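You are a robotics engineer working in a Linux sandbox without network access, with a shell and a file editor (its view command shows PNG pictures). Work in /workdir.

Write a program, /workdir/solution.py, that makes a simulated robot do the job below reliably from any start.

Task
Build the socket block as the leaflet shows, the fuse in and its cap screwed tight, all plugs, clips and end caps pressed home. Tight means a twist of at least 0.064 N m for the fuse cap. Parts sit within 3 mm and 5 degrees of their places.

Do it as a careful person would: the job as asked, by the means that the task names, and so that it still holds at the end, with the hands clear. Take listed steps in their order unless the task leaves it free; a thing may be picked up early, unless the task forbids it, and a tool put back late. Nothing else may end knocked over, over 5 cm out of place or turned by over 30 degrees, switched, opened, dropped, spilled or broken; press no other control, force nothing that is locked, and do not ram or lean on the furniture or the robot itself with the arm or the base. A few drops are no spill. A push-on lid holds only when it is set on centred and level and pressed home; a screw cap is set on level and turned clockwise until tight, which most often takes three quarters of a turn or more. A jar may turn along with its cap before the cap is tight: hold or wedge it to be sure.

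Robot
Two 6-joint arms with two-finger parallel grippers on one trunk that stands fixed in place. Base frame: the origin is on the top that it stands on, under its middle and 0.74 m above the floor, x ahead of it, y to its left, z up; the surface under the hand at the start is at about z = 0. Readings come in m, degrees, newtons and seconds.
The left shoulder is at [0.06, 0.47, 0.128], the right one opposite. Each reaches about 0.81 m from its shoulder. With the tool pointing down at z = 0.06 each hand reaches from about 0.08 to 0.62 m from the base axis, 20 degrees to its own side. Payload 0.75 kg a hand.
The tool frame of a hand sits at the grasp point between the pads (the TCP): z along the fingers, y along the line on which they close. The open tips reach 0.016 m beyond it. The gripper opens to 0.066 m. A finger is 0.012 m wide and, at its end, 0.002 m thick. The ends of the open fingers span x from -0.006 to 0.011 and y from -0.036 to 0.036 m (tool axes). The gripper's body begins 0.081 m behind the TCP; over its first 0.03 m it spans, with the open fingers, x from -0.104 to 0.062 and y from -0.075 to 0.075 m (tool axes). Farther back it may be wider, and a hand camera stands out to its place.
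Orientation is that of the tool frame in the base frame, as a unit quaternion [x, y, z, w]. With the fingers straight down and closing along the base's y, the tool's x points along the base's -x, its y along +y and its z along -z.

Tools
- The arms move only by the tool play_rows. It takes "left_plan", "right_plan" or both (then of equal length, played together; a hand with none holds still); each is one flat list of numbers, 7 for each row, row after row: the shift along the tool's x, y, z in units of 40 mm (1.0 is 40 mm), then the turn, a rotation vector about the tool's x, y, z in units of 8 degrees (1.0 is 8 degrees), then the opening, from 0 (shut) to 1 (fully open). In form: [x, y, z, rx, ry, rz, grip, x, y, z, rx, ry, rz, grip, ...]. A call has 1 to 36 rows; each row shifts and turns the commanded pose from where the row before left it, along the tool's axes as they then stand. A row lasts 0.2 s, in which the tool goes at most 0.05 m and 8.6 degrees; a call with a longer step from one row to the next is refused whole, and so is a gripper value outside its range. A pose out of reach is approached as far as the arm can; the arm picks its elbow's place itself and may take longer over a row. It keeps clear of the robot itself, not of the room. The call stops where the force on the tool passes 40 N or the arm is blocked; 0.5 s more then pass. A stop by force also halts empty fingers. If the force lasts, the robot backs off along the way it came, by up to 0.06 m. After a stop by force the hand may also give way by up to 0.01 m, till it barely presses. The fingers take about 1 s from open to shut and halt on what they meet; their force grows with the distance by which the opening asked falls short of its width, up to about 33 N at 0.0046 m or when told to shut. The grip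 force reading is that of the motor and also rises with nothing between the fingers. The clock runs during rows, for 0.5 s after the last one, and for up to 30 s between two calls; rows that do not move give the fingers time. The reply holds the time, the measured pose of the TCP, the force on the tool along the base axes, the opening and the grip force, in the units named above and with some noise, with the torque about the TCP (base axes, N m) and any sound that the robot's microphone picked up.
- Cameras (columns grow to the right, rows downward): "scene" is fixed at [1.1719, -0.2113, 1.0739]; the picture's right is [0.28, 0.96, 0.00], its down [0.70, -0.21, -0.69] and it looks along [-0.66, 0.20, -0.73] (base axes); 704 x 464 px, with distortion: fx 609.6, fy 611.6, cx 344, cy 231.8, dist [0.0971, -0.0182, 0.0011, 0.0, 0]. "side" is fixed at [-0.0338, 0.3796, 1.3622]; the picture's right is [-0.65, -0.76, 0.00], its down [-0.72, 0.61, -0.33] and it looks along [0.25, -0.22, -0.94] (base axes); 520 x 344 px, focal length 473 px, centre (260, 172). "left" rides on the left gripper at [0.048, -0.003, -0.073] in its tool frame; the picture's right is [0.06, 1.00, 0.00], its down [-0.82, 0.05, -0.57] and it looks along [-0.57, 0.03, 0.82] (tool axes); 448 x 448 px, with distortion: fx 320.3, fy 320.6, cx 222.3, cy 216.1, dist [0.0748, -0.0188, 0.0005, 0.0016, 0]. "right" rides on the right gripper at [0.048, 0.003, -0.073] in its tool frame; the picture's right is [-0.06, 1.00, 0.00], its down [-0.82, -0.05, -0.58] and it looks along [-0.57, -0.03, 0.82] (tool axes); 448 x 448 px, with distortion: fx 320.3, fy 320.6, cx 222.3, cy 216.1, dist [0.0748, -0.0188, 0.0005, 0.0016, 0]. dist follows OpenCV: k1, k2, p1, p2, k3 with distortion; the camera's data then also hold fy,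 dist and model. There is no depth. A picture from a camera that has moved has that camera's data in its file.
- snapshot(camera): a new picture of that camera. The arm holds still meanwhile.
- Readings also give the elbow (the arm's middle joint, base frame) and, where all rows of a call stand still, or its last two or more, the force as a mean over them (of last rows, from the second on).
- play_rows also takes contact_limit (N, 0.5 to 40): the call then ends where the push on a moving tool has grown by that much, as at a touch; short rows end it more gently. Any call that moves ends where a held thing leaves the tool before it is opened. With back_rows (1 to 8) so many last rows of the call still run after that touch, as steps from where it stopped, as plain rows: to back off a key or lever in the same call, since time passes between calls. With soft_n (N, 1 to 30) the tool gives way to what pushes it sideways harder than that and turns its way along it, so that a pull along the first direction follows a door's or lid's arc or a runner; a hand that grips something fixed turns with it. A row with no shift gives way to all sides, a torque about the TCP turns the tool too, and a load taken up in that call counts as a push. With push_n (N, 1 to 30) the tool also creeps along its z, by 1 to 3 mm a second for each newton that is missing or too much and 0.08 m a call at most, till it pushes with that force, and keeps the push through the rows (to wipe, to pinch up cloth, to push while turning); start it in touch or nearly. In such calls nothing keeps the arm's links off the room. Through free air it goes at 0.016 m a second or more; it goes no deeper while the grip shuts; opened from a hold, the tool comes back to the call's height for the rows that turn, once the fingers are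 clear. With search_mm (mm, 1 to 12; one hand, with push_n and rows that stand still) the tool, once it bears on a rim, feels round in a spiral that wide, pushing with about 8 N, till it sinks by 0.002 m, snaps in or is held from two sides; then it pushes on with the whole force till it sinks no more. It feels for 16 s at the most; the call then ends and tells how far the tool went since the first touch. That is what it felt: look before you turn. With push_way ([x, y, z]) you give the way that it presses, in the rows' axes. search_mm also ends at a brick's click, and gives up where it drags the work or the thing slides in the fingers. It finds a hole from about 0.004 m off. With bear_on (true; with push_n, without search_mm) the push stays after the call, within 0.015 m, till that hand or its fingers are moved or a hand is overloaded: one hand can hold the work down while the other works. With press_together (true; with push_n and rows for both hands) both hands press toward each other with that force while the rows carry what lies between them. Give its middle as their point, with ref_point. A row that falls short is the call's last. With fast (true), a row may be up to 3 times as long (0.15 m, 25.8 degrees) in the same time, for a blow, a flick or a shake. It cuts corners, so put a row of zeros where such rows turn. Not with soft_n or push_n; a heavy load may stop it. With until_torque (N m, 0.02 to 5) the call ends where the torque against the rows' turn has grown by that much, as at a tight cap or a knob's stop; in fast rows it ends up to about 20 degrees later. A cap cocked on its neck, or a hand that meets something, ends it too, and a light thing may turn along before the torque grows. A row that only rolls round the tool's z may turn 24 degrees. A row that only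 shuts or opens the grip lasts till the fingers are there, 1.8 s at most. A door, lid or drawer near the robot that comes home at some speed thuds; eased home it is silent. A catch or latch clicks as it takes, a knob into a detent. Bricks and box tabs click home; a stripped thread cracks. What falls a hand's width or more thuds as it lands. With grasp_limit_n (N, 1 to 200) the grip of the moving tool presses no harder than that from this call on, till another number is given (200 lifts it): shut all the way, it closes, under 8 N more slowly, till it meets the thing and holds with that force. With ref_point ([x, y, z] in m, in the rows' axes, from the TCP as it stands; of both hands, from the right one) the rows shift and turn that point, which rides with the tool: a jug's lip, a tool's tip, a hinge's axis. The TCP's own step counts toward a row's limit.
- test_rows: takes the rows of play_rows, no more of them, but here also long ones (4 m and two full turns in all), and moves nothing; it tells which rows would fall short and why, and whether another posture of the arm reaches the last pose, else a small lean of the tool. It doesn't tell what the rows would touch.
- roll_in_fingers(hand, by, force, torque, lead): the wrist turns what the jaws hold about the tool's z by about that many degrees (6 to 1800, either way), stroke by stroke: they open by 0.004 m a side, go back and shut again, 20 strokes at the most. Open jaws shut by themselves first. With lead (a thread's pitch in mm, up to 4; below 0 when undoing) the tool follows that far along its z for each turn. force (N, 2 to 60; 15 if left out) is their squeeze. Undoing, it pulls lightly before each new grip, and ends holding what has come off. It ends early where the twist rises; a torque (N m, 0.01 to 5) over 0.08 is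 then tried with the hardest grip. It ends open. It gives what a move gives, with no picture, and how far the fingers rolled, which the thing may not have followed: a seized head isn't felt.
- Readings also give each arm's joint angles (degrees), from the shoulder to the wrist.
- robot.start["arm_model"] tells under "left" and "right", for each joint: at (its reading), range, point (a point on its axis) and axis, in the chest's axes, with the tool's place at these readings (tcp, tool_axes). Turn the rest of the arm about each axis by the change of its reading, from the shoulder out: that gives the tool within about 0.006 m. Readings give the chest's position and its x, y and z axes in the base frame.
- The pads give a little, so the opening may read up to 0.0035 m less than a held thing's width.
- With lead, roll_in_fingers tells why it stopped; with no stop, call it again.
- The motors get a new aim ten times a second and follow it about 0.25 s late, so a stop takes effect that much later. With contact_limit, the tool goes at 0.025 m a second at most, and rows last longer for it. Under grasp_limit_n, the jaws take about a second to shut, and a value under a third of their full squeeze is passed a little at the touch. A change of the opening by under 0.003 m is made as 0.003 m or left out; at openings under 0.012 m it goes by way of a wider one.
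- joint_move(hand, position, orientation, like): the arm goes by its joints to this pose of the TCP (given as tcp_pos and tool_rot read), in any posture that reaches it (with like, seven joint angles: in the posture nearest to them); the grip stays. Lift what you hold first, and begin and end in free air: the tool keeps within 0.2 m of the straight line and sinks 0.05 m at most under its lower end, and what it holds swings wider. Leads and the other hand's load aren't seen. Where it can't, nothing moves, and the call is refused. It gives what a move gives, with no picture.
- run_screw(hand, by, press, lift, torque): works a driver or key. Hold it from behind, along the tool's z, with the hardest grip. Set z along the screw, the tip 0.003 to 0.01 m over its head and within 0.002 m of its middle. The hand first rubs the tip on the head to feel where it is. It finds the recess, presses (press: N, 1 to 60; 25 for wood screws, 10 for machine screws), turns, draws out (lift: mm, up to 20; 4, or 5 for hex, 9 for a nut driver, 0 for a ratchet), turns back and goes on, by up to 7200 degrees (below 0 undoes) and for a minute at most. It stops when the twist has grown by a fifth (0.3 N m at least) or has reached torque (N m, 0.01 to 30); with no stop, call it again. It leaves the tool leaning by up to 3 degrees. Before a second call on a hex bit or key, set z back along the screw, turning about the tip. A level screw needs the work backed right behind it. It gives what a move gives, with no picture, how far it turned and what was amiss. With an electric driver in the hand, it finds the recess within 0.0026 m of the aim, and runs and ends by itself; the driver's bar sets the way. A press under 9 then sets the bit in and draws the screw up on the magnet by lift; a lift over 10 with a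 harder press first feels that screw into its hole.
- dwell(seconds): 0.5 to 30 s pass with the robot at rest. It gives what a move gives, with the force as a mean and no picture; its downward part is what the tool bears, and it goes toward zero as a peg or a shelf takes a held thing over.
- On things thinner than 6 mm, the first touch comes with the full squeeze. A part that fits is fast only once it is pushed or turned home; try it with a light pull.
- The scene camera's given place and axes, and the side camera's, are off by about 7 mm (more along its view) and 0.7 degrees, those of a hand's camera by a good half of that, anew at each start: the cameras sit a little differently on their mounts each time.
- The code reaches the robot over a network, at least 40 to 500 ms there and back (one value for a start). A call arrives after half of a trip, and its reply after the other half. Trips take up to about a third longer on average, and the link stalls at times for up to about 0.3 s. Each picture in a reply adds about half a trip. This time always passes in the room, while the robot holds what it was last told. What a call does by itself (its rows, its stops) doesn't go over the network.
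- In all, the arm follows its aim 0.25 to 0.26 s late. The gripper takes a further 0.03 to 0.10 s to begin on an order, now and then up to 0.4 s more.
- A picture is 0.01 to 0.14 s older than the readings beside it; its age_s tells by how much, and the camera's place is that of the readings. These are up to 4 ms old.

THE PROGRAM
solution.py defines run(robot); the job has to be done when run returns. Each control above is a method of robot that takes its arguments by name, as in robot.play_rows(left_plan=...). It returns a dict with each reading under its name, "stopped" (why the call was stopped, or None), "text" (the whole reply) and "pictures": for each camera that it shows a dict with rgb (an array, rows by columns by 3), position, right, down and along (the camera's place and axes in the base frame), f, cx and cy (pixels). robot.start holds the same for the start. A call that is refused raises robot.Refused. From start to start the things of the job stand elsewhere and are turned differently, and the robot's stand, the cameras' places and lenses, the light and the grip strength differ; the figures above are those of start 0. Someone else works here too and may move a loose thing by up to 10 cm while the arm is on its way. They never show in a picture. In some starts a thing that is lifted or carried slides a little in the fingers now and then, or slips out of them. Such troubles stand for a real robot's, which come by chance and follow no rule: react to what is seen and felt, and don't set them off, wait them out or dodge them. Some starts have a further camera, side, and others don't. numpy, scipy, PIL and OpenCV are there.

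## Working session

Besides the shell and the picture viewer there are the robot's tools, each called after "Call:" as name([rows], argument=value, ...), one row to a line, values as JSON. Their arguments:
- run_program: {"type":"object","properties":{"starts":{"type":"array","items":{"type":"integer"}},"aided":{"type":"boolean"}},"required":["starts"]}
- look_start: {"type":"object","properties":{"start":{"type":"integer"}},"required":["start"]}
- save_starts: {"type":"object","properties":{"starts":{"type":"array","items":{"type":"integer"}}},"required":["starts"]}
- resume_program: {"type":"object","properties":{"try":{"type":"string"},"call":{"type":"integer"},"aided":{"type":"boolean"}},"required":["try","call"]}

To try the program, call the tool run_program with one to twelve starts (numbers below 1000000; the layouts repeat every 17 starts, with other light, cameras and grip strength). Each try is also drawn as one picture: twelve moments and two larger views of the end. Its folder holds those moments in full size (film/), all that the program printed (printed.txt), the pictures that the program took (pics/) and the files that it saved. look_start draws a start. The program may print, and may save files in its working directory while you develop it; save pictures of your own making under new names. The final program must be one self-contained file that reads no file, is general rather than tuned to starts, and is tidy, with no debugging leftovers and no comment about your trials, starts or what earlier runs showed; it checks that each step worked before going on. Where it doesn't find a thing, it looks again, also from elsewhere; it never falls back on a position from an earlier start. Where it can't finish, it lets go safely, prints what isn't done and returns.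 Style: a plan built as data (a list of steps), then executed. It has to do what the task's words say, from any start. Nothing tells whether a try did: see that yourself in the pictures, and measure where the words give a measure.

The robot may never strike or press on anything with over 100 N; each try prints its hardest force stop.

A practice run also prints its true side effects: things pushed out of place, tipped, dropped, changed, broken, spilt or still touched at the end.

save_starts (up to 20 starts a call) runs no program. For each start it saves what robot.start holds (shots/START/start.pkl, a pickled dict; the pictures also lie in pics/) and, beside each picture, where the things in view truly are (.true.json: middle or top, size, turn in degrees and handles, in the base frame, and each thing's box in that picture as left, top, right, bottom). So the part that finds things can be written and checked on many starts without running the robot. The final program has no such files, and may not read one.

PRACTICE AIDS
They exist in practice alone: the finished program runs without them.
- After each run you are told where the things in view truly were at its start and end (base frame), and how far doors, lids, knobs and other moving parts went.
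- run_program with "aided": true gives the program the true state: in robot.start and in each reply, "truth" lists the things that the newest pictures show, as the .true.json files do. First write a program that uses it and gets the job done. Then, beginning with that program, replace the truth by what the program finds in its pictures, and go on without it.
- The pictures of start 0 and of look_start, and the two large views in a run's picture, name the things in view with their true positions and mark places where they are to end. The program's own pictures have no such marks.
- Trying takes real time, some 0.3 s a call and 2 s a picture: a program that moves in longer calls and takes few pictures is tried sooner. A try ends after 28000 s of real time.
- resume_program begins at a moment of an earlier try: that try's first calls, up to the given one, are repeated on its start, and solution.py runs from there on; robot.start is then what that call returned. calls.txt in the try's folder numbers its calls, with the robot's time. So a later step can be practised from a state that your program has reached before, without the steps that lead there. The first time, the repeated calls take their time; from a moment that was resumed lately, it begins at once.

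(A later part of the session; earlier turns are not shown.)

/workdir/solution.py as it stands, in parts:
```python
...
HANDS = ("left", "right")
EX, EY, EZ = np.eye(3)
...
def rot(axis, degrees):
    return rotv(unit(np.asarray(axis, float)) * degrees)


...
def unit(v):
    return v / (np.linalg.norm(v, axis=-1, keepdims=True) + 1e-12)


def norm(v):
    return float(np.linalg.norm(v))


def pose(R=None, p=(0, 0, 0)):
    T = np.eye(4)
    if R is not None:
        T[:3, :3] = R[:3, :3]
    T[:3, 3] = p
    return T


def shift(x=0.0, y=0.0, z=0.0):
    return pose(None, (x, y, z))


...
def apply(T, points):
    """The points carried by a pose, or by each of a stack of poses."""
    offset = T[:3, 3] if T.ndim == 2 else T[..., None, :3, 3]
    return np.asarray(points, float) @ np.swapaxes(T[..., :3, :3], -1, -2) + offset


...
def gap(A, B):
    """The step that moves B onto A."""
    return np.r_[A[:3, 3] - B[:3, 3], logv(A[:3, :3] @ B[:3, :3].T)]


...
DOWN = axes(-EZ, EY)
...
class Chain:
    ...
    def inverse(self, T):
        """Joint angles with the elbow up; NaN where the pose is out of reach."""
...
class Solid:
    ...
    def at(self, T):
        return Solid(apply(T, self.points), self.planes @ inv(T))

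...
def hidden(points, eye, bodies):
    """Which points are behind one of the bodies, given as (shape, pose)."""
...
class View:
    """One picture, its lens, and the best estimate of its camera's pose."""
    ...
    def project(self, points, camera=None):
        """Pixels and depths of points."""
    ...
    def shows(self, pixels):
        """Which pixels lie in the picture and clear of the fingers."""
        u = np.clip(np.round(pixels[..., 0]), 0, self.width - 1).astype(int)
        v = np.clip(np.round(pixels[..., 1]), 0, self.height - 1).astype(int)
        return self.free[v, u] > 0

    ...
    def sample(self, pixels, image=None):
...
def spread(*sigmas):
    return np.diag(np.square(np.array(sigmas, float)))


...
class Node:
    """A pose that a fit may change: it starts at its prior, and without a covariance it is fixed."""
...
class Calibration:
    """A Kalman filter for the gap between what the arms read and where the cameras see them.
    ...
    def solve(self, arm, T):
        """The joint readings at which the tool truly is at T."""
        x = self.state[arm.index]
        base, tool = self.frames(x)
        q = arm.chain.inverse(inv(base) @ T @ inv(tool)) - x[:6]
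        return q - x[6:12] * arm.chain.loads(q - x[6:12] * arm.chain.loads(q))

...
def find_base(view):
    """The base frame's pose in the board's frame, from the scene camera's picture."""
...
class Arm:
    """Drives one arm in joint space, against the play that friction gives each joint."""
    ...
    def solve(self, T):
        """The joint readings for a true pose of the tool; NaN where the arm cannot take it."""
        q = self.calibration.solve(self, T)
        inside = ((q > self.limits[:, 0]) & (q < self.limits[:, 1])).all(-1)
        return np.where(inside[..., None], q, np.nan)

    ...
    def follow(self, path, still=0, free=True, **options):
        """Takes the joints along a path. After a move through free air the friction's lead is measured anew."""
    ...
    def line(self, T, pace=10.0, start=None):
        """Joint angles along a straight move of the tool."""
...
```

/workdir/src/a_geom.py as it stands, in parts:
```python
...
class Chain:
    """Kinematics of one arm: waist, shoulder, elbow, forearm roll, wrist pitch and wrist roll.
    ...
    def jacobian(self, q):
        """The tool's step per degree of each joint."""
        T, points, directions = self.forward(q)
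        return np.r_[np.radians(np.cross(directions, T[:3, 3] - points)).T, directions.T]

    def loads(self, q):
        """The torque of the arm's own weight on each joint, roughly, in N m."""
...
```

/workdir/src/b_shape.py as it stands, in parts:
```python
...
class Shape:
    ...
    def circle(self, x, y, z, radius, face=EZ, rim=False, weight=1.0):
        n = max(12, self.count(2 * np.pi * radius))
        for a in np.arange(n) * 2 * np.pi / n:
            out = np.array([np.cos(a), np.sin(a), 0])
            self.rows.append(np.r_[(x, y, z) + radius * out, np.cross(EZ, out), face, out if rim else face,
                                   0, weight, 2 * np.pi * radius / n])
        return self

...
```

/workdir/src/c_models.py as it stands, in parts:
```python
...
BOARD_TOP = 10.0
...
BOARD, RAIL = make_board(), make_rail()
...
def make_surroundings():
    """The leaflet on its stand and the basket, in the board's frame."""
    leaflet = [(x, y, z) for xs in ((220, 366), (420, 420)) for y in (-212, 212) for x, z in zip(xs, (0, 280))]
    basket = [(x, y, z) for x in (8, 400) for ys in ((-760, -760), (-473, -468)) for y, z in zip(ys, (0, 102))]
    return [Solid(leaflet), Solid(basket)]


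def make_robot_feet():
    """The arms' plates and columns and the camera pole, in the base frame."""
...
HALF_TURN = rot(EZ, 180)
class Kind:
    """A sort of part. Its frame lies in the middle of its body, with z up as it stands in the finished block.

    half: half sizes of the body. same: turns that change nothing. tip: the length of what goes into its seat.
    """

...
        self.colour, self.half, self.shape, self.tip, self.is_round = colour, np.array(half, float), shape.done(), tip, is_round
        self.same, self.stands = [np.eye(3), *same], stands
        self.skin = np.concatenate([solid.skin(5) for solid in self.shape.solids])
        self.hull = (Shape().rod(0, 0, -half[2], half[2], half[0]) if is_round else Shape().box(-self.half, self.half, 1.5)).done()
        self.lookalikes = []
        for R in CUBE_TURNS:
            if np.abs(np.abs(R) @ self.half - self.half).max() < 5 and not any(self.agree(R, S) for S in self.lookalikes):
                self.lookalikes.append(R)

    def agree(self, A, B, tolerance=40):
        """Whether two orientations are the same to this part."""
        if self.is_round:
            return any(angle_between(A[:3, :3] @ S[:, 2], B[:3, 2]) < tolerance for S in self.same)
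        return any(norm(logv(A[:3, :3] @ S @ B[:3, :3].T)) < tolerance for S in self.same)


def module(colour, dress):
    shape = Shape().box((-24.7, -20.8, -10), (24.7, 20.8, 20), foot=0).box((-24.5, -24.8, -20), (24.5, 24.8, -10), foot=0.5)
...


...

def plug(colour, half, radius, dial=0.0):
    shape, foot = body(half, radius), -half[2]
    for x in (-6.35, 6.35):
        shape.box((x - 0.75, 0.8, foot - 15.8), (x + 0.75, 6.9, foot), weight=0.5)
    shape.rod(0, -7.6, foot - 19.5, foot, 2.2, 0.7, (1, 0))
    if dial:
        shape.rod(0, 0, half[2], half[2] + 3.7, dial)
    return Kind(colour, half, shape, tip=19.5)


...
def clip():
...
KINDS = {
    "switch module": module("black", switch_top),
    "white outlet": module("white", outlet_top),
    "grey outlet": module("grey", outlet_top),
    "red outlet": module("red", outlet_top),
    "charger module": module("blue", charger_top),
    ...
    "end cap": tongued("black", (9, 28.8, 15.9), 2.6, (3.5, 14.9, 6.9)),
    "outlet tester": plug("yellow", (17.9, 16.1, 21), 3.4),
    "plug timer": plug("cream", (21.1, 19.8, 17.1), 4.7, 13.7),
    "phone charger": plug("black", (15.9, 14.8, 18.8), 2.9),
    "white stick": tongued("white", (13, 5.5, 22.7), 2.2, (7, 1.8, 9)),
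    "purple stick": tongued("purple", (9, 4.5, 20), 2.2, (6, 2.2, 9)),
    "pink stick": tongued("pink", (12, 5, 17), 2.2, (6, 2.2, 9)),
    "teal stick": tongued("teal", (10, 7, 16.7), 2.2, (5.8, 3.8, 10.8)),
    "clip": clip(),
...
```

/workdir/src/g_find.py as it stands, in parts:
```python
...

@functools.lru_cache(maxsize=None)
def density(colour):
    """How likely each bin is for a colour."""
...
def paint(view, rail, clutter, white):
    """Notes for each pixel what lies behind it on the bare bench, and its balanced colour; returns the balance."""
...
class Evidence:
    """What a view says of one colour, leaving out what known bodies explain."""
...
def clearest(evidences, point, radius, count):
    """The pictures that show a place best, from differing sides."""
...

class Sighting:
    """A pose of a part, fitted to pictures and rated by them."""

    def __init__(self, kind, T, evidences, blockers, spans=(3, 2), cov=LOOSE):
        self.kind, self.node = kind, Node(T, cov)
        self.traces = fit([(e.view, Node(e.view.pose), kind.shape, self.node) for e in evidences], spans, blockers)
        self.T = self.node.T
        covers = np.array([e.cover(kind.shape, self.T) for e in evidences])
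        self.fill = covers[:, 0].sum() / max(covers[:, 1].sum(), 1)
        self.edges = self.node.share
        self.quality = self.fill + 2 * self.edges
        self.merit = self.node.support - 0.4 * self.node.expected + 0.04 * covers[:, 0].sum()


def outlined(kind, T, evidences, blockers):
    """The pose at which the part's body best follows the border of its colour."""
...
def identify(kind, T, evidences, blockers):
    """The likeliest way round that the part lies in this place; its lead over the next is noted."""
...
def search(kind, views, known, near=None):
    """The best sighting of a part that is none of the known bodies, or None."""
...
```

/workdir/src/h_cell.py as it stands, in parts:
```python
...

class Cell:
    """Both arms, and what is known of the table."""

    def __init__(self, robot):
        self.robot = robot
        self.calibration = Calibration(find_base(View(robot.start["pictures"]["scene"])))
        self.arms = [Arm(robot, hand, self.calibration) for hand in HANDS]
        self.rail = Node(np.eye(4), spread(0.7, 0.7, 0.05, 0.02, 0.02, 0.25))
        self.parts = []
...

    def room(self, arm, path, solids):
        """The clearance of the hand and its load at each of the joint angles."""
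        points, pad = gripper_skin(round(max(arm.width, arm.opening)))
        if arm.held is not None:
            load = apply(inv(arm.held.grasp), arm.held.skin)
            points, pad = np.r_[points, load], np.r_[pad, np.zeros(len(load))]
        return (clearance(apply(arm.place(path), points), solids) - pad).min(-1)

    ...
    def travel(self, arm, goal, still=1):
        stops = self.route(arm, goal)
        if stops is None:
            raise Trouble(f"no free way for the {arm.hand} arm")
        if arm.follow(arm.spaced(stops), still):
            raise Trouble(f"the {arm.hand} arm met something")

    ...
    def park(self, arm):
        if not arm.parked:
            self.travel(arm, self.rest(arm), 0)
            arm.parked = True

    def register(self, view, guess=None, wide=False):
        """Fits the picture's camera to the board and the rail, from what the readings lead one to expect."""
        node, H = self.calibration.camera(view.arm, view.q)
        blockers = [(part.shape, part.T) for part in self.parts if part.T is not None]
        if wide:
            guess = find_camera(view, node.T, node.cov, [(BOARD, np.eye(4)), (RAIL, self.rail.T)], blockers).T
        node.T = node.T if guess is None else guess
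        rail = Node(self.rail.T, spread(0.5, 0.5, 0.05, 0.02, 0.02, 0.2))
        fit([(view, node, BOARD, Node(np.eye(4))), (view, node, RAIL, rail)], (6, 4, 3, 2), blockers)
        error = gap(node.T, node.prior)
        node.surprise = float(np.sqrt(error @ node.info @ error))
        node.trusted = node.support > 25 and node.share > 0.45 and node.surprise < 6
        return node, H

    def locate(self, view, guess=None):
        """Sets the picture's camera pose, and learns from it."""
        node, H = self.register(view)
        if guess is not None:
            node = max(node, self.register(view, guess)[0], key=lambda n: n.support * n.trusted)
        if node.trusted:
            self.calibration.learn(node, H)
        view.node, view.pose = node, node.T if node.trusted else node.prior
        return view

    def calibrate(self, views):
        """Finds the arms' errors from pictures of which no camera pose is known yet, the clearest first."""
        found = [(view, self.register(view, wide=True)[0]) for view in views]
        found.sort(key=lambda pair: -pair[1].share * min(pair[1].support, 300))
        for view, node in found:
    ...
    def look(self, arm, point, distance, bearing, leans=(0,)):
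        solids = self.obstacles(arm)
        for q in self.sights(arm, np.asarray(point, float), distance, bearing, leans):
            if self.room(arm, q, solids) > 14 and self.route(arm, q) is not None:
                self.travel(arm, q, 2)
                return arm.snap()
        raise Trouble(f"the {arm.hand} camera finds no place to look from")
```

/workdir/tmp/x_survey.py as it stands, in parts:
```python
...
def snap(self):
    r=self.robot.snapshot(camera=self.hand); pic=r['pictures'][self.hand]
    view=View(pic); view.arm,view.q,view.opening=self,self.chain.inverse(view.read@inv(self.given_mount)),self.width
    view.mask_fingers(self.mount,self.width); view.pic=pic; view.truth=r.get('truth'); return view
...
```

View /workdir/tmp/a.png

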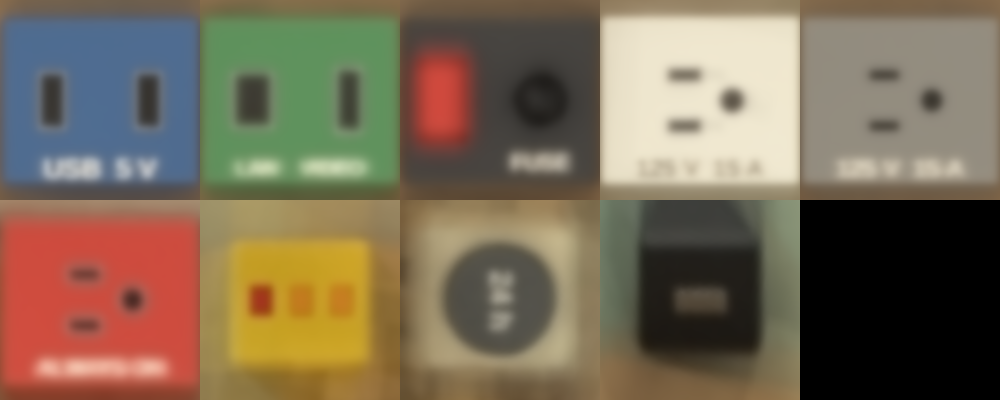

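```bash
cd /workdir; python3 - <<'E'
s=open('src/c_models.py').read()
s=s.replace('''    half: half sizes of the body. same: turns that change nothing. tip: the length of what goes into its seat.
    """

    def __init__(self, colour, half, shape, same=(), tip=0.0, is_round=False, stands=False):
''','''    half: half sizes of the body. same: turns that change nothing. tip: the length of what goes into its seat.
    mark: points on its top that are brighter than those opposite them.
    """

    def __init__(self, colour, half, shape, same=(), tip=0.0, is_round=False, stands=False, mark=None):
''')
s=s.replace("self.same, self.stands = [np.eye(3), *same], stands","self.same, self.stands, self.mark = [np.eye(3), *same], stands, mark")
s=s.replace("    return Kind(colour, (24.7, 20.8, 20), dress(shape), stands=True)",'''    label = np.array([(x, y, 20) for x in range(-14, 15, 2) for y in (-17.5, -16)], float)
    return Kind(colour, (24.7, 20.8, 20), dress(shape), stands=True, mark=label * (1, -1, 1) if colour == "white" else label)''')
s=s.replace("def plug(colour, half, radius, dial=0.0):","def plug(colour, half, radius, dial=0.0, mark=None):").replace("return Kind(colour, half, shape, tip=19.5)","return Kind(colour, half, shape, tip=19.5, mark=mark)")
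s=s.replace('plug("yellow", (17.9, 16.1, 21), 3.4)','plug("yellow", (17.9, 16.1, 21), 3.4, mark=np.array([(10, -1.5, 21), (10, 1.5, 21)]))')
s=s.replace('(13, 5.5, 22.7), 2.2,','(12.7, 5.2, 22.7), 1,').replace('(9, 4.5, 20), 2.2,','(8.8, 4.4, 20), 2,').replace('(12, 5, 17), 2.2,','(11.6, 4.6, 16.8), 1,').replace('(10, 7, 16.7), 2.2, (5.8, 3.8, 10.8)','(10.5, 7.5, 18.6), 1, (5.9, 3.9, 11.3)')
open('src/c_models.py','w').write(s)
s=open('src/g_find.py').read()
s=s.replace('''0.04 * covers[:, 0].sum()
''','''0.04 * covers[:, 0].sum()
        if kind.mark is not None:
            self.merit += 60 * sum(mark_contrast(kind, self.T, e.view, blockers) for e in evidences)
''')
s=s.replace('''class Sighting:''','''def mark_contrast(kind, T, view, blockers):
    """How much brighter the part's mark is than the place opposite it, or 0 where they do not show."""
    points, eye = apply(T, np.r_[kind.mark, kind.mark @ HALF_TURN]), view.pose[:3, 3]
    pixels = view.project(points)[0]
    if unit(eye - points[0]) @ T[:3, 2] < 0.3 or not view.shows(pixels).all() or hidden(points, eye, blockers).any():
        return 0.0
    mark, opposite = view.sample(pixels).reshape(2, -1).mean(1) + 8
    return float(np.clip(np.log(mark / opposite), -0.3, 0.3))


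class Sighting:''')
open('src/g_find.py','w').write(s)
s=open('src/h_cell.py').read()
a=s.index('class Cell:'); b=s.index('    def room(')
s=s[:a]+'''class Part:
    """One part of the kit: T is its pose where it rests, grasp the tool's pose in its frame while it is held."""

    def __init__(self, name):
        self.name, self.kind = name, KINDS[name]
        self.T = self.grasp = None
        self.placed = False

    @property
    def body(self):
        return self.kind.shape, self.T

    def solids(self, T=None):
        return [solid.at(self.T if T is None else T) for solid in self.kind.shape.solids]


class Cell:
    """Both arms, and what is known of the table."""

    def __init__(self, robot):
        self.robot = robot
        self.calibration = Calibration(find_base(View(robot.start["pictures"]["scene"])))
        self.arms = [Arm(robot, hand, self.calibration) for hand in HANDS]
        self.rail = Node(np.eye(4), spread(0.7, 0.7, 0.05, 0.02, 0.02, 0.25))
        self.parts = []
        self.white = dict.fromkeys(HANDS)
        self.clutter = make_surroundings() + [solid.at(self.calibration.base) for solid in make_robot_feet()]

    def other(self, arm):
        return self.arms[1 - arm.index]

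    def resting(self, but=()):
        return [part for part in self.parts if part.T is not None and part not in but]

    def obstacles(self, arm=None, but=()):
        """All that stands on the table, and the other arm if one is named."""
        solids = BOARD.solids + [solid.at(self.rail.T) for solid in RAIL.solids] + self.clutter
        return sum((part.solids() for part in self.resting(but)), solids + (self.other(arm).solids() if arm else []))

'''+s[b:]
s=s.replace("arm.held.skin)","arm.held.kind.skin)").replace("blockers = [(part.shape, part.T) for part in self.parts if part.T is not None]","blockers = [part.body for part in self.resting()]")
s=s.replace('''        view.node, view.pose = node, node.T if node.trusted else node.prior
        return view
''','''        view.node, view.pose = node, node.T if node.trusted else node.prior
        return view

    def develop(self, view):
        self.white[view.arm.hand] = paint(view, self.rail.T, self.clutter, self.white[view.arm.hand])
        return view
''')
s+='''
    def survey(self):
        """Pictures of the whole table from both hands."""
        views = []
        for arm in self.arms:
            self.park(self.other(arm))
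            views += [self.look(arm, (x, y * arm.side, BOARD_TOP), 340, bearing * arm.side, (-15,)) for x, y, bearing in SURVEY]
            self.park(arm)
        self.calibrate(views)
        return [self.develop(view) for view in views]

    def find_all(self, parts, views):
        for part in parts:
            found = search(part.kind, views, [p.body for p in self.resting()])
            part.T = found.T if found and found.quality > 1.3 else None
        for part in parts:
            if part.T is not None:
                known = [p.body for p in self.resting([part])]
                evidences = clearest([Evidence(view, part.kind.colour, known) for view in views], part.T[:3, 3], norm(part.kind.half), 8)
                part.T = identify(part.kind, part.T, evidences, [*known, (BOARD, np.eye(4))]).T
'''
s=s.replace('''@functools.lru_cache(maxsize=None)
def gripper_skin''','''# Where the left camera looks (x, y) and which way it faces; the right one mirrors that.
SURVEY = ((180, 420, 150), (120, 180, 120), (-120, 180, 90), (0, 180, 60), (-60, 300, 0), (-120, 90, 0), (0, 420, -60),
          (180, 420, -90), (-120, 420, -90), (60, 150, -90), (120, 300, -180))


@functools.lru_cache(maxsize=None)
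def gripper_skin''')
open('src/h_cell.py','w').write(s)
E
cat tmp/build.py; cat > tmp/dev.py <<'E'
# ---- development helpers (not part of the final program)
import pickle,time,os,sys,io
np.set_printoptions(precision=2,suppress=True,linewidth=170)
LOG=open('log.txt','w'); CALLS=[0]; TRACE=[]
def log(*a): print(f'[{CALLS[0]}]',*a,file=LOG,flush=True)
class Spy:
    def __init__(s,r): s.r=r; s.start=r.start; s.Refused=r.Refused
    def __getattr__(s,n):
        f=getattr(s.r,n)
        def g(**k):
            CALLS[0]+=1; out=f(**k); s.last=out
            return out
        return g
_take=Arm.take
def take(self,reply):
    _take(self,reply)
    TRACE.append(dict(call=CALLS[0],hand=self.hand,q=self.q,t=reply['time'],F=reply[self.hand+'_ft_force'],M=reply[self.hand+'_moment'],w=self.width,g=reply[self.hand+'_gripper_force'],stopped=reply.get('stopped')))
Arm.take=take
_send=Arm.send
def send(self,commands,**k):
    out=_send(self,commands,**k); TRACE[-1]['cmd']=self.chain.inverse(self.command); return out
Arm.send=send
class P(pickle.Pickler):
    def persistent_id(s,o):
        if isinstance(o,Spy): return 'robot'
        if isinstance(o,Kind): return [k for k,v in KINDS.items() if v is o][0]
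    def reducer_override(s,o):
        if isinstance(o,type) and globals().get(o.__name__) is o and o.__module__==Arm.__module__: return eval,('__import__("builtins").GL["%s"]'%o.__name__,)
        return NotImplemented
import builtins; builtins.GL=globals()
def save(obj,name):
    with open(name+'.pkl','wb') as f: P(f).dump((CALLS[0],obj))
    log('saved',name)
def load(path,robot):
    u=pickle.Unpickler(open(path,'rb')); u.persistent_load=lambda i: robot if i=='robot' else KINDS[i]
    CALLS[0],obj=u.load(); return obj
NAMES=['red outlet','charger module','data module','outlet tester','switch module','white outlet','grey outlet','plug timer','end cap','end cap','phone charger','teal stick','pink stick','purple stick','white stick','clip','clip','fuse cap']
E
cat > tmp/x_settle.py <<'E'
def run(robot):
    robot=Spy(robot); cell=Cell(robot); cell.parts=[Part(n) for n in NAMES]
    views=cell.survey(); cell.find_all(cell.parts,views)
    for p in cell.parts: log(p.name,None if p.T is None else p.T[:3,3])
    save(cell,'surveyed')
    rng=np.random.default_rng(1)
    for arm in cell.arms:
        for k in range(6):
            T=pose(rot(EZ,rng.uniform(-100,100))@DOWN,(rng.uniform(-50,100),arm.side*rng.uniform(30,300),130))
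            q=arm.solve(shift(z=40)@T)
            if np.isnan(q).any() or np.isnan(arm.solve(T)).any(): continue
            cell.travel(arm,q); log('travel',gap(shift(z=40)@T,arm.tool),arm.centre)
            arm.follow(arm.line(T),still=1)
            for i in range(6):
                log(i,gap(T,arm.tool),'dq',arm.solve(T)-arm.q,'c',arm.centre)
                arm.follow(arm.line(T),still=1)
        cell.park(arm)
    pickle.dump(TRACE,open('trace.pkl','wb'))
E
cat > tmp/build.py <<'E'
import sys,glob
s=''.join(open(f).read() for f in sorted(glob.glob('/workdir/src/*.py')))
for n in sys.argv[1:]: s+='\n\n'+open('/workdir/tmp/'+n).read()
open('/workdir/solution.py','w').write(s); compile(s,'solution.py','exec')
E
python3 tmp/build.py dev.py x_settle.py
```

```text
import glob,sys
src=''.join(open(f).read() for f in sorted(glob.glob('/workdir/src/*.py')))
extra=''.join('\n\n'+open('/workdir/tmp/'+f).read() for f in sys.argv[1:])
open('/workdir/solution.py','w').write(src+extra)
```

Call:
run_program(starts=[3])

```text
start 3: the program ran to its end; ended at 241 s after 145 calls; force stops 0; side effects: none; picture: runs/012_start3/film.png
truly, at the start (base frame, m): switch module middle [0.481, 0.005, 0.033], turned -112.0 degrees; white outlet module middle [0.495, 0.414, 0.03], turned 59.0 degrees; grey outlet module middle [0.482, -0.085, 0.03], turned -118.0 degrees; red outlet module middle [0.47, 0.075, 0.03], turned -90.0 degrees; charger module middle [0.429, -0.178, 0.03], turned 83.0 degrees; data module middle [0.501, 0.161, 0.03], turned -91.0 degrees; end cap middle [0.215, 0.316, 0.021], turned 180.0 degrees; end cap middle [0.348, 0.26, 0.019], turned 62.0 degrees; fuse cap middle [0.481, -0.282, 0.02], turned -4.0 degrees; cord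 clip middle [0.261, -0.401, 0.011], turned -91.0 degrees; cord clip middle [0.392, -0.297, 0.019], turned 131.0 degrees; outlet tester middle [0.255, 0.39, 0.044], turned 0.0 degrees; plug timer middle [0.335, 0.338, 0.033], turned 87.0 degrees; phone charger middle [0.33, 0.468, 0.019], turned -179.0 degrees; memory stick middle [0.24, -0.265, 0.042], turned 0.0 degrees; card reader middle [0.295, -0.265, 0.039], turned 0.0 degrees
truly, at the end (base frame, m): switch module middle [0.481, 0.005, 0.033], turned -112.0 degrees; white outlet module middle [0.495, 0.414, 0.03], turned 59.0 degrees; grey outlet module middle [0.482, -0.085, 0.03], turned -118.0 degrees; red outlet module middle [0.47, 0.075, 0.03], turned -90.0 degrees; charger module middle [0.429, -0.178, 0.03], turned 83.0 degrees; data module middle [0.501, 0.161, 0.03], turned -91.0 degrees; fuse middle [0.375, -0.34, 0.028], turned -90.0 degrees; end cap middle [0.215, 0.316, 0.021], turned 180.0 degrees; end cap middle [0.348, 0.26, 0.019], turned 62.0 degrees; fuse cap middle [0.481, -0.282, 0.02], turned -4.0 degrees; cord clip middle [0.261, -0.401, 0.011], turned -91.0 degrees; cord clip middle [0.392, -0.297, 0.019], turned 131.0 degrees; outlet tester middle [0.255, 0.39, 0.044], turned 0.0 degrees; plug timer middle [0.335, 0.338, 0.033], turned 87.0 degrees; phone charger middle [0.33, 0.468, 0.019], turned -179.0 degrees; memory stick middle [0.24, -0.265, 0.042], turned 0.0 degrees
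```

```bash
cd /workdir; cat runs/012_start3/log.txt | tail -n +19 | cut -c1-150 | head -64; tail -3 runs/012_start3/calls.txt; ls runs/012_start3
cat > tmp/stiff.py <<'E'
exec(open("/workdir/tmp/lib.py").read())
tr=pickle.load(open(sys.argv[1],'rb')); st=pickle.load(open('/workdir/runs/010_start3/survey.pkl','rb'))['start']
for h in HANDS:
    ch=Chain(st['arm_model'][h],pose(np.array(st['chest axes'],float).T,1000*np.array(st['chest position'],float)))
    D=[t for t in tr if t['hand']==h and 'cmd' in t and not t['stopped']]
    L=np.array([t['cmd']-t['q'] for t in D]); G=np.array([ch.loads(t['q']) for t in D])
    tau=np.array([np.degrees(ch.jacobian(t['q'])[:3].T@np.array(t['F']))/1000+ch.jacobian(t['q'])[3:].T@np.array(t['M']) for t in D])
    for j in range(6):
        A=np.c_[L[:,j],G[:,j],np.ones(len(L))]; c=np.linalg.lstsq(A,tau[:,j],rcond=None)[0]
        print(h,j,'tau=',c,'res',np.std(A@c-tau[:,j]).round(3),'lead pct',np.percentile(L[:,j],[5,25,50,75,95]))
E
python3 tmp/stiff.py runs/012_start3/trace.pkl
```

```text
[47] saved surveyed
[48] travel [ 4.5   3.28 -3.89 -0.18  0.32  0.31] [ 0.4  -0.11  0.24  0.11 -0.4   0.14]
[49] 0 [-3.09 -1.49  2.22 -0.15  0.06 -0.3 ] dq [-0.32 -0.34  0.14 -0.15  0.13 -0.  ] c [ 0.08 -0.46  0.38 -0.03 -0.28  0.13]
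[50] 1 [ 0.78 -1.92  3.02 -0.48 -0.52  0.05] dq [-0.11 -0.19 -0.26  0.06 -0.25 -0.16] c [-0.03 -0.65  0.12  0.03 -0.53 -0.03]
[51] 2 [-1.64  1.66 -1.02  0.18  0.31 -0.08] dq [ 0.03 -0.24  0.6  -0.1  -0.02  0.12] c [ 0.   -0.89  0.71 -0.07 -0.55  0.09]
[52] 3 [-0.75  1.16  0.18  0.18  0.31 -0.07] dq [ 0.07 -0.04  0.04 -0.11  0.35  0.15] c [ 0.07 -0.93  0.75 -0.18 -0.2   0.24]
[53] 4 [ 1.37 -0.94  1.36 -0.26 -0.4  -0.07] dq [-0.01 -0.03 -0.22  0.12 -0.21  0.05] c [ 0.07 -0.96  0.53 -0.06 -0.42  0.29]
[54] 5 [-1.23 -1.62 -0.24 -0.04  0.29  0.38] dq [-0.14  0.22 -0.32 -0.24  0.27 -0.49] c [-0.07 -0.74  0.21 -0.3  -0.15 -0.21]
[56] travel [ 0.25 -0.5   1.6   0.06  0.65  0.12] [ 0.26 -0.28 -0.33 -0.38  0.61  0.23]
[57] 0 [ 0.41 -0.54 -2.49  0.34 -0.27 -0.05] dq [-0.23  0.31  0.08  0.45 -0.31 -0.31] c [ 0.03  0.04 -0.25  0.07  0.3  -0.08]
[58] 1 [-0.43 -1.15  0.08 -0.08  0.14 -0.06] dq [-0.08  0.12 -0.18 -0.17  0.09  0.03] c [-0.05  0.16 -0.43 -0.1   0.38 -0.05]
[59] 2 [ 0.96  0.63 -0.76  0.01 -0.26  0.11] dq [ 0.06 -0.04  0.2   0.22 -0.32 -0.11] c [ 0.02  0.13 -0.23  0.12  0.06 -0.15]
[60] 3 [-1.84 -1.15 -0.1  -0.16  0.39 -0.15] dq [-0.11  0.03 -0.02 -0.42  0.11  0.16] c [-0.1   0.16 -0.25 -0.3   0.18  0.01]
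[61] 4 [ 2.34 -0.18  0.68 -0.32 -0.42  0.11] dq [ 0.19 -0.07 -0.05  0.13 -0.4   0.05] c [ 0.09  0.09 -0.3  -0.18 -0.22  0.05]
[62] 5 [-2.01  0.95 -2.07  0.25  0.14  0.1 ] dq [-0.17 -0.07  0.51  0.06 -0.16 -0.29] c [-0.07  0.02  0.21 -0.12 -0.38 -0.24]
[64] travel [ 1.3  -1.02  2.72  0.02 -0.44  0.43] [ 0.01 -0.   -0.43  0.01  0.13 -0.2 ]
[65] 0 [-2.46 -0.43 -3.02  0.12  0.46 -0.36] dq [-0.19  0.17  0.39 -0.25 -0.15  0.25] c [-0.18  0.17 -0.04 -0.25 -0.02  0.05]
[66] 1 [1.52 1.05 0.74 0.28 0.01 0.32] dq [ 0.18  0.14 -0.33  0.2   0.39 -0.2 ] c [ 0.    0.31 -0.37 -0.04  0.38 -0.15]
[67] 2 [-1.18 -0.94 -0.49 -0.59 -0.13 -0.36] dq [-0.06 -0.32  0.51 -0.33 -0.7   0.4 ] c [-0.06 -0.01  0.14 -0.38 -0.32  0.25]
[68] 3 [ 0.85  1.78  2.21  0.32 -0.25  0.49] dq [ 0.07 -0.22 -0.16  0.43  0.43 -0.55] c [ 0.01 -0.23 -0.03  0.05  0.11 -0.31]
[69] 4 [-1.06 -1.42  0.17 -0.3   0.05 -0.36] dq [-0.14 -0.07  0.06 -0.26 -0.16  0.3 ] c [-0.14 -0.31  0.03 -0.21 -0.05 -0.01]
[70] 5 [ 2.19  0.74  2.2   0.02 -0.01  0.22] dq [ 0.31  0.05 -0.51  0.02  0.46  0.08] c [ 0.18 -0.25 -0.48 -0.19  0.41  0.07]
[72] travel [ 0.28 -0.48 -2.58  0.25 -0.04 -0.29] [-0.06  0.14 -0.24  0.36  0.08  0.08]
[73] 0 [-1.6  -2.49 -0.29 -0.62  0.23  0.07] dq [-0.11 -0.06  0.14 -0.65 -0.31 -0.01] c [-0.17  0.08 -0.09 -0.29 -0.23  0.07]
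[74] 1 [ 2.68  3.07  0.42  0.09 -0.2   0.58] dq [ 0.48 -0.07  0.01  0.21 -0.03 -0.16] c [ 0.31  0.01 -0.08 -0.08 -0.26 -0.08]
[75] 2 [-0.85 -1.54  0.54  0.02 -0.12 -0.39] dq [-0.29 -0.02 -0.08  0.1   0.02  0.07] c [ 0.02 -0.01 -0.16  0.01 -0.24 -0.01]
[76] 3 [-0.82  0.79 -1.21 -0.05  0.46  0.16] dq [ 0.18  0.06  0.16 -0.35  0.1   0.11] c [ 0.2   0.05 -0.   -0.34 -0.14  0.1 ]
[77] 4 [ 1.75 -0.35  0.82  0.25 -0.53 -0.38] dq [-0.14  0.09 -0.28  0.56 -0.05  0.09] c [ 0.05  0.14 -0.29  0.22 -0.19  0.19]
[78] 5 [-1.29 -0.48  0.25 -0.21  0.29  0.49] dq [-0.   -0.08  0.06 -0.36  0.11 -0.39] c [ 0.05  0.06 -0.23 -0.14 -0.08 -0.2 ]
[80] travel [-3.04 -1.8  -2.46 -0.19  0.45  0.27] [-0.08 -0.08  0.1  -0.28 -0.31 -0.19]
[81] 0 [ 1.48  0.46  0.37 -0.   -0.07 -0.38] dq [ 0.15  0.08 -0.2   0.05  0.07  0.52] c [ 0.07  0.   -0.1  -0.23 -0.24  0.32]
[82] 1 [-0.56 -1.49  0.1   0.13 -0.13  0.1 ] dq [-0.26  0.13 -0.21  0.19  0.09 -0.4 ] c [-0.19  0.13 -0.31 -0.04 -0.16 -0.08]
[83] 2 [-0.29  0.59  0.2   0.15 -0.01  0.1 ] dq [-0.03 -0.06  0.05  0.12  0.11 -0.15] c [-0.22  0.07 -0.26  0.07 -0.05 -0.23]
[84] 3 [ 0.83  1.03 -0.19 -0.52  0.2   0.08] dq [ 0.39 -0.18  0.31 -0.52 -0.37  0.41] c [ 0.17 -0.11  0.05 -0.45 -0.42  0.19]
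[85] 4 [-0.73  0.04  1.43  0.54 -0.38  0.11] dq [-0.35 -0.08 -0.16  0.66  0.36 -0.6 ] c [-0.18 -0.19 -0.1   0.22 -0.06 -0.41]
[86] 5 [-0.73  0.45 -1.31 -0.13  0.32 -0.39] dq [ 0.12 -0.02  0.28 -0.33 -0.13  0.57] c [-0.06 -0.21  0.18 -0.11 -0.19  0.16]
[88] travel [ 1.5  -0.96  0.25 -0.6   0.27  0.11] [ 0.28 -0.17 -0.05 -0.41 -0.28  0.2 ]
[89] 0 [-0.59 -1.26 -0.19  0.59  0.38 -0.05] dq [-0.21  0.56 -0.69  0.04  0.82 -0.18] c [ 0.07  0.4  -0.73 -0.37  0.54  0.02]
[90] 1 [-0.72  1.11  0.14 -0.15 -0.13 -0.17] dq [-0.   -0.37  0.45  0.02 -0.28  0.16] c [ 0.07  0.02 -0.29 -0.34  0.26  0.18]
[91] 2 [-0.43  0.22  1.53 -0.25 -0.02  0.29] dq [ 0.04 -0.3   0.07 -0.14  0.01 -0.21] c [ 0.11 -0.27 -0.21 -0.48  0.27 -0.03]
[92] 3 [ 0.39  0.31 -0.22  0.08 -0.15 -0.39] dq [-0.01 -0.01  0.05  0.18 -0.07  0.33] c [ 0.1  -0.28 -0.16 -0.31  0.2   0.29]
[93] 4 [-0.64 -0.59 -0.23 -0.12  0.21 -0.06] dq [-0.    0.05 -0.01 -0.26 -0.01  0.14] c [ 0.09 -0.23 -0.17 -0.56  0.2   0.43]
[94] 5 [ 0.93 -0.16  0.79  0.3  -0.41 -0.04] dq [-0.18  0.08 -0.26  0.54  0.18 -0.3 ] c [-0.08 -0.15 -0.43 -0.03  0.38  0.13]
[97] travel [ 0.88  0.11 -0.91  0.33  0.88 -0.09] [ 0.3   0.53 -0.77  0.07  0.49  0.12]
[98] 0 [ 0.61 -0.63  0.21  0.15 -0.14  0.04] dq [-0.14 -0.15  0.15  0.   -0.21 -0.18] c [ 0.17  0.38 -0.62  0.08  0.28 -0.06]
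[99] 1 [ 0.67 -0.73  0.67 -0.11 -0.37  0.05] dq [ 0.04 -0.16  0.07 -0.37 -0.08  0.1 ] c [ 0.2   0.22 -0.55 -0.29  0.2   0.03]
[100] 2 [-0.36 -0.02  0.94  0.38  0.25  0.04] dq [-0.2  -0.17  0.04  0.47  0.02 -0.39] c [ 0.    0.05 -0.51  0.17  0.22 -0.35]
[101] 3 [ 0.37 -0.32  0.77 -0.11 -0.36 -0.46] dq [ 0.11 -0.15  0.03 -0.36 -0.05  0.68] c [ 0.11 -0.1  -0.48 -0.19  0.18  0.33]
[102] 4 [-0.63  0.27 -1.04 -0.28  0.25  0.36] dq [ 0.1   0.26 -0.12 -0.01  0.24 -0.25] c [ 0.22  0.16 -0.61 -0.19  0.42  0.07]
[103] 5 [-0.47 -0.42 -0.89  0.08  0.43 -0.47] dq [-0.19  0.08  0.07  0.4   0.07  0.16] c [ 0.02  0.24 -0.53  0.2   0.49  0.23]
[105] travel [-2.57  1.93  0.47  0.3   0.27 -0.22] [ 0.65 -0.04 -0.32 -0.08  0.24  0.57]
[106] 0 [ 2.73 -2.88 -1.63 -0.22  0.12 -0.03] dq [-0.58  0.32 -0.07 -0.11 -0.03 -0.51] c [ 0.07  0.29 -0.39 -0.18  0.21  0.06]
[107] 1 [-1.01  0.66  0.11  0.11  0.01 -0.14] dq [ 0.13 -0.12  0.12  0.1  -0.06  0.24] c [ 0.2   0.17 -0.26 -0.08  0.15  0.3 ]
[108] 2 [ 0.37 -0.24  1.27 -0.23 -0.22  0.34] dq [ 0.11 -0.08 -0.16 -0.34  0.2  -0.11] c [ 0.31  0.09 -0.43 -0.42  0.35  0.19]
[109] 3 [ 0.11  0.15 -0.49  0.11  0.01 -0.4 ] dq [-0.04  0.02  0.07  0.1  -0.15  0.32] c [ 0.27  0.12 -0.36 -0.33  0.2   0.51]
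[110] 4 [ 1.08  0.26  0.97 -0.23 -0.23  0.49] dq [ 0.11  0.09 -0.32 -0.34  0.18 -0.26] c [ 0.38  0.21 -0.67 -0.67  0.37  0.25]
[111] 5 [-0.35  0.03 -1.46  0.38  0.38 -0.41] dq [-0.26  0.09  0.19  0.56 -0.2  -0.03] c [ 0.12  0.3  -0.49 -0.11  0.17  0.22]
[113] travel [ 1.94 -0.48  2.23  0.2  -0.4   0.16] [ 0.11  0.15 -0.67 -0.38  0.16  0.03]
[114] 0 [-1.63 -0.11  0.28  0.05  0.27  0.07] dq [ 0.04 -0.15  0.17  0.23  0.12 -0.08] c [ 0.15  0.   -0.49 -0.15  0.28 -0.04]
[115] 1 [ 1.27 -0.02  1.31  0.22 -0.38 -0.25] dq [-0.07 -0.17  0.01 -0.12 -0.26  0.2 ] c [ 0.09 -0.17 -0.49 -0.27  0.03  0.16]
[116] 2 [-2.36  1.9   0.49  0.13  0.03  0.16] dq [ 0.33 -0.12  0.09  0.12 -0.04  0.15] c [ 0.41 -0.29 -0.39 -0.15 -0.01  0.31]
[117] 3 [ 1.71 -1.52  0.19  0.13  0.17 -0.01] dq [-0.38  0.03 -0.08  0.22  0.08 -0.42] c [ 0.03 -0.26 -0.47  0.06  0.06 -0.11]
[118] 4 [-0.54 -0.11 -0.64 -0.11  0.11 -0.  ] dq [ 0.04  0.04  0.06 -0.    0.05  0.04] c [ 0.07 -0.22 -0.41  0.06  0.12 -0.06]
[119] 5 [ 0.44 -0.42 -0.55 -0.27 -0.22 -0.08] dq [ 0.07  0.05  0.03 -0.35 -0.04  0.22] c [ 0.15 -0.17 -0.38 -0.29  0.08  0.16]
143 238.1 s play_rows
144 239.1 s play_rows
145 240.7 s play_rows
calls.txt
film
film.png
log.txt
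pics
printed.txt
solution.py
surveyed.pkl
trace.pkl
left 0 tau= [-0.3   0.    0.04] res 0.35 lead pct [-0.41 -0.15  0.02  0.14  0.26]
left 1 tau= [-0.26  0.06 -0.2 ] res 1.021 lead pct [-1.66 -0.97 -0.36  0.79  0.93]
left 2 tau= [-4.1   1.17 -4.73] res 1.831 lead pct [-0.76 -0.39  0.04  0.32  0.75]
left 3 tau= [-0.14  0.27  0.02] res 0.182 lead pct [-0.55 -0.23 -0.07  0.12  0.48]
left 4 tau= [ 0.72 -2.72 -0.22] res 1.657 lead pct [-0.52 -0.3  -0.04  0.17  0.46]
left 5 tau= [-0.02  0.    0.  ] res 0.029 lead pct [-0.43 -0.16  0.04  0.21  0.53]
right 0 tau= [-0.29  0.    0.03] res 0.324 lead pct [-0.23 -0.    0.18  0.32  0.57]
right 1 tau= [-0.45  0.15 -0.52] res 1.036 lead pct [-1.02 -0.63  0.09  0.97  1.18]
right 2 tau= [-3.47  1.94 -8.55] res 1.773 lead pct [-1.09 -0.83 -0.25 -0.07  0.04]
right 3 tau= [-0.18  0.07 -0.06] res 0.145 lead pct [-0.69 -0.34 -0.2  -0.01  0.32]
right 4 tau= [ 0.86  6.08 -0.2 ] res 1.446 lead pct [-0.25 -0.02  0.17  0.38  0.73]
right 5 tau= [-0.02  0.    0.  ] res 0.028 lead pct [-0.4  -0.14  0.07  0.34  0.64]
```

```bash
cd /workdir; cat > tmp/s2.py <<'E'
exec(open("/workdir/tmp/lib.py").read())
tr=pickle.load(open(sys.argv[1],'rb'))
D=[t for t in tr if 'cmd' in t and t['call']>=47]
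for a,b in list(zip(D,D[1:]))[7:32]:
    if a['hand']==b['hand']: print(b['call'],'dcmd',b['cmd']-a['cmd'],'dq',b['q']-a['q'],'lead',b['cmd']-b['q'])
im=np.full((400,1800,3),255,np.uint8)
for a,b in zip(D,D[1:]):
    if a['hand']==b['hand'] and abs(b['cmd']-a['cmd']).max()<4:
        for j in range(6):
            cv2.circle(im,(int(150+300*j+100*(b['cmd']-a['q'])[j]),int(200-100*(b['q']-a['q'])[j])),2,(0,0,255) if a['hand']=='left' else (255,0,0),-1)
for j in range(6): cv2.line(im,(150+300*j,0),(150+300*j,400),(0,0,0)); cv2.line(im,(300*j,350),(300+300*j,50),(0,200,0))
cv2.line(im,(0,200),(1800,200),(0,0,0)); cv2.imwrite('tmp/a.png',im)
E
python3 tmp/s2.py runs/012_start3/trace.pkl
```

```text
55 dcmd [-0.48  2.06 -0.32 -0.72  0.75 -0.97] dq [-0.24  0.1  -0.53 -0.63  0.38 -0.74] lead [-0.14  0.3   0.01 -0.15 -0.02 -0.2 ]
56 dcmd [ -2.78 -26.48  30.38   0.94  -5.02 -90.04] dq [ -3.   -25.16  30.29   0.93  -5.41 -90.23] lead [ 0.09 -1.02  0.09 -0.14  0.37 -0.01]
57 dcmd [ 0.6   3.64  4.78 -0.94 -6.45  0.66] dq [ 0.48  1.83  4.69 -0.91 -6.14  0.49] lead [ 0.2   0.79  0.17 -0.17  0.06  0.16]
58 dcmd [-0.57  0.32  0.08  0.93 -0.31 -0.79] dq [-0.15  0.19  0.27  0.61 -0.4  -0.34] lead [-0.22  0.92 -0.01  0.14  0.14 -0.29]
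59 dcmd [-0.08  0.13 -1.02 -0.65  0.57  0.51] dq [-0.14  0.16 -0.38 -0.39  0.41  0.14] lead [-0.15  0.88 -0.65 -0.12  0.3   0.09]
60 dcmd [ 0.4  -1.54  1.04  0.7  -0.8  -0.59] dq [ 0.18 -0.07  0.22  0.64 -0.44 -0.27] lead [ 0.07 -0.59  0.17 -0.06 -0.06 -0.23]
61 dcmd [-0.45  1.54 -0.02 -0.9   0.59  0.64] dq [-0.3   0.1   0.03 -0.55  0.51  0.12] lead [-0.08  0.85  0.12 -0.42  0.02  0.29]
62 dcmd [ 0.53 -1.57 -0.89  0.61 -0.88  0.05] dq [ 0.36  0.   -0.56  0.07 -0.24  0.34] lead [ 0.1  -0.73 -0.21  0.12 -0.62  0.  ]
63 dcmd [-0.51 -0.07  1.35  0.06 -0.16 -0.77] dq [-0.4  -0.03  0.6   0.26 -0.43 -0.97] lead [-0.02 -0.77  0.54 -0.08 -0.34  0.2 ]
64 dcmd [ 5.7  -4.67 -2.89 -0.73  7.33 30.53] dq [ 5.51 -4.71 -1.51 -0.58  6.62 30.69] lead [ 0.18 -0.73 -0.85 -0.23  0.37  0.04]
65 dcmd [-0.12  3.36  5.82  0.82 -7.66 -1.13] dq [ 0.07  1.73  4.59  0.59 -7.03 -0.9 ] lead [-0.01  0.9   0.38 -0.01 -0.26 -0.19]
66 dcmd [-0.53  0.17  0.39 -0.73 -0.15  0.73] dq [-0.37  0.03  0.72 -0.46 -0.55  0.45] lead [-0.17  1.04  0.05 -0.28  0.14  0.09]
67 dcmd [ 0.52  0.14 -1.17  0.68  0.87 -0.68] dq [ 0.24  0.46 -0.84  0.54  1.09 -0.61] lead [ 0.11  0.72 -0.28 -0.14 -0.08  0.01]
68 dcmd [-0.4  -1.79  1.35 -0.81 -1.18  0.88] dq [-0.13 -0.1   0.67 -0.76 -1.13  0.96] lead [-0.16 -0.96  0.39 -0.19 -0.13 -0.07]
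69 dcmd [ 0.41 -0.22 -1.    0.91  0.91 -1.03] dq [ 0.21 -0.15 -0.22  0.69  0.59 -0.85] lead [ 0.03 -1.04 -0.39  0.03  0.19 -0.25]
70 dcmd [-0.48 -0.07  0.9  -0.74 -0.64  0.78] dq [-0.46 -0.13  0.57 -0.28 -0.62  0.21] lead [ 0.01 -0.98 -0.06 -0.43  0.17  0.31]
71 dcmd [ 0.65  1.52 -1.35  0.02  0.94  0.08] dq [ 0.42 -0.09 -0.61 -0.3   0.52  0.2 ] lead [ 0.24  0.62 -0.8  -0.1   0.6   0.2 ]
72 dcmd [  4.82   5.52 -14.83   0.28   9.6  164.9 ] dq [  4.95   5.21 -14.98   0.06   9.88 164.77] lead [ 0.11  0.93 -0.66  0.12  0.32  0.32]
73 dcmd [-0.1   1.89  6.58  0.71 -7.97  0.12] dq [ 0.01  1.95  5.6   0.87 -7.18  0.13] lead [ 0.    0.87  0.33 -0.05 -0.47  0.31]
74 dcmd [-0.45 -1.64  0.14 -1.13 -0.31 -0.01] dq [-0.59  0.01  0.13 -0.85 -0.28  0.15] lead [ 0.14 -0.78  0.34 -0.32 -0.5   0.16]
75 dcmd [ 0.82 -0.07  0.01  0.69 -0.03 -0.64] dq [ 0.77 -0.05  0.09  0.11 -0.05 -0.23] lead [ 0.19 -0.79  0.26  0.25 -0.48 -0.25]
76 dcmd [-0.63 -0.02 -0.92  0.1   0.02  0.55] dq [-0.47 -0.07 -0.24  0.45 -0.08 -0.03] lead [ 0.03 -0.74 -0.42 -0.1  -0.38  0.34]
77 dcmd [ 0.52  1.63  1.   -0.83  0.58  0.11] dq [ 0.32 -0.03  0.44 -0.91  0.15  0.02] lead [ 0.22  0.92  0.13 -0.02  0.05  0.43]
78 dcmd [-0.48  0.09 -1.12  1.04 -0.53  0.09] dq [-0.14  0.17 -0.35  0.92 -0.15  0.48] lead [-0.12  0.84 -0.65  0.1  -0.32  0.04]
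79 dcmd [-0.   -1.65  0.9  -0.84  0.59 -0.87] dq [-0.1   0.05  0.22 -0.67  0.03 -0.88] lead [-0.02 -0.86  0.04 -0.07  0.23  0.04]
```

View /workdir/tmp/a.png

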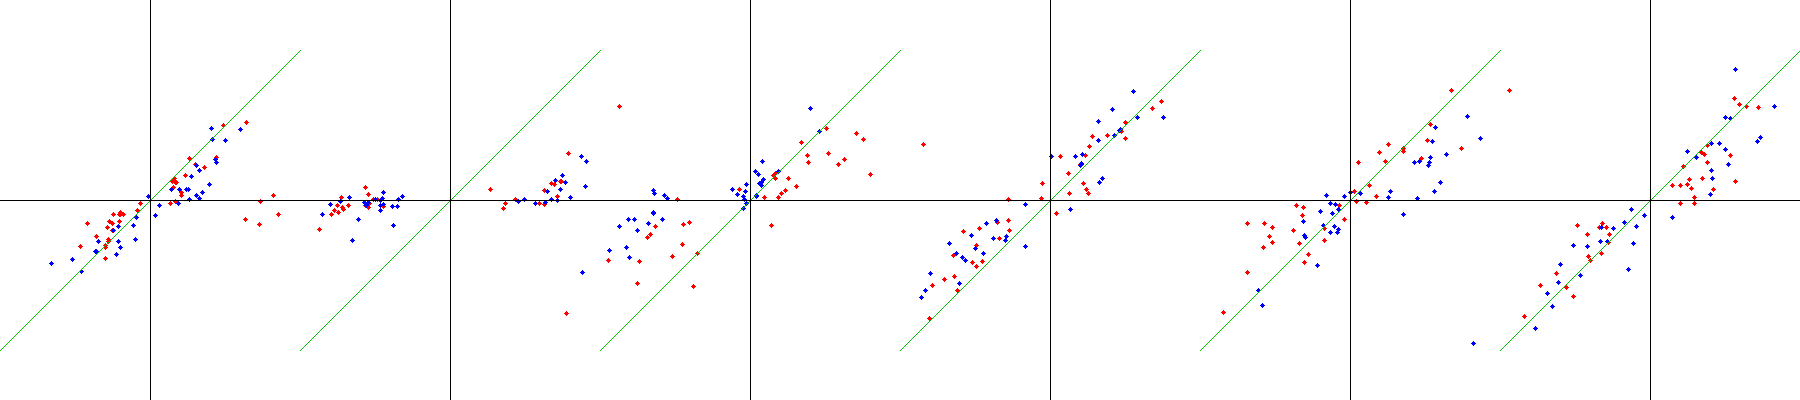

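```bash
cd /workdir; cat > tmp/x_noise.py <<'E'
def run(robot):
    robot=Spy(robot); cell=load('/workdir/runs/012_start3/surveyed.pkl',robot); arm=cell.arms[0]
    T=pose(rot(EZ,30)@DOWN,(0,200,150)); cell.travel(arm,arm.solve(T))
    for i in range(8):
        arm.send([arm.command]); r=arm.reply; v=arm.snap()
        log(r['left_tcp_pos'],r['left_tool_rot'],r['left_joint angles'],r['left_elbow'],'\n   q',arm.q,'snap',v.q,'cmd',arm.chain.inverse(arm.command))
    log(r['text'])
    log(robot.snapshot(camera='left').keys())
    log(robot.test_rows(left_plan=[0,0,1,0,0,0,1, 8,0,0,0,0,0,1]))
E
python3 tmp/build.py dev.py x_noise.py
```

```text
(no output)
```

Call:
resume_program(try="012_start3", call=47)

```text
start 3: the program ran to its end; ended at 91 s after 19 calls; force stops 0; side effects: none; picture: runs/013_start3/film.png
truly, at the start (base frame, m): switch module middle [0.481, 0.005, 0.033], turned -112.0 degrees; white outlet module middle [0.495, 0.414, 0.03], turned 59.0 degrees; grey outlet module middle [0.482, -0.085, 0.03], turned -118.0 degrees; red outlet module middle [0.47, 0.075, 0.03], turned -90.0 degrees; charger module middle [0.429, -0.178, 0.03], turned 83.0 degrees; data module middle [0.501, 0.161, 0.03], turned -91.0 degrees; end cap middle [0.215, 0.316, 0.021], turned 180.0 degrees; end cap middle [0.348, 0.26, 0.019], turned 62.0 degrees; fuse cap middle [0.481, -0.282, 0.02], turned -4.0 degrees; cord clip middle [0.261, -0.401, 0.011], turned -91.0 degrees; cord clip middle [0.392, -0.297, 0.019], turned 131.0 degrees; outlet tester middle [0.255, 0.39, 0.044], turned 0.0 degrees; plug timer middle [0.335, 0.338, 0.033], turned 87.0 degrees; phone charger middle [0.33, 0.468, 0.019], turned -179.0 degrees; memory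 stick middle [0.24, -0.265, 0.042], turned 0.0 degrees; card reader middle [0.295, -0.265, 0.039], turned 0.0 degrees
truly, at the end (base frame, m): switch module middle [0.481, 0.005, 0.033], turned -112.0 degrees; white outlet module middle [0.495, 0.414, 0.03], turned 59.0 degrees; grey outlet module middle [0.482, -0.085, 0.03], turned -118.0 degrees; red outlet module middle [0.47, 0.075, 0.03], turned -90.0 degrees; charger module middle [0.429, -0.178, 0.03], turned 83.0 degrees; data module middle [0.501, 0.161, 0.03], turned -91.0 degrees; fuse middle [0.375, -0.34, 0.028], turned -90.0 degrees; end cap middle [0.215, 0.316, 0.021], turned 180.0 degrees; end cap middle [0.348, 0.26, 0.019], turned 62.0 degrees; fuse cap middle [0.481, -0.282, 0.02], turned -4.0 degrees; cord clip middle [0.261, -0.401, 0.011], turned -91.0 degrees; cord clip middle [0.392, -0.297, 0.019], turned 131.0 degrees; outlet tester middle [0.255, 0.39, 0.044], turned 0.0 degrees; plug timer middle [0.335, 0.338, 0.033], turned 87.0 degrees; phone charger middle [0.33, 0.468, 0.019], turned -179.0 degrees; memory stick middle [0.24, -0.265, 0.042], turned 0.0 degrees
```

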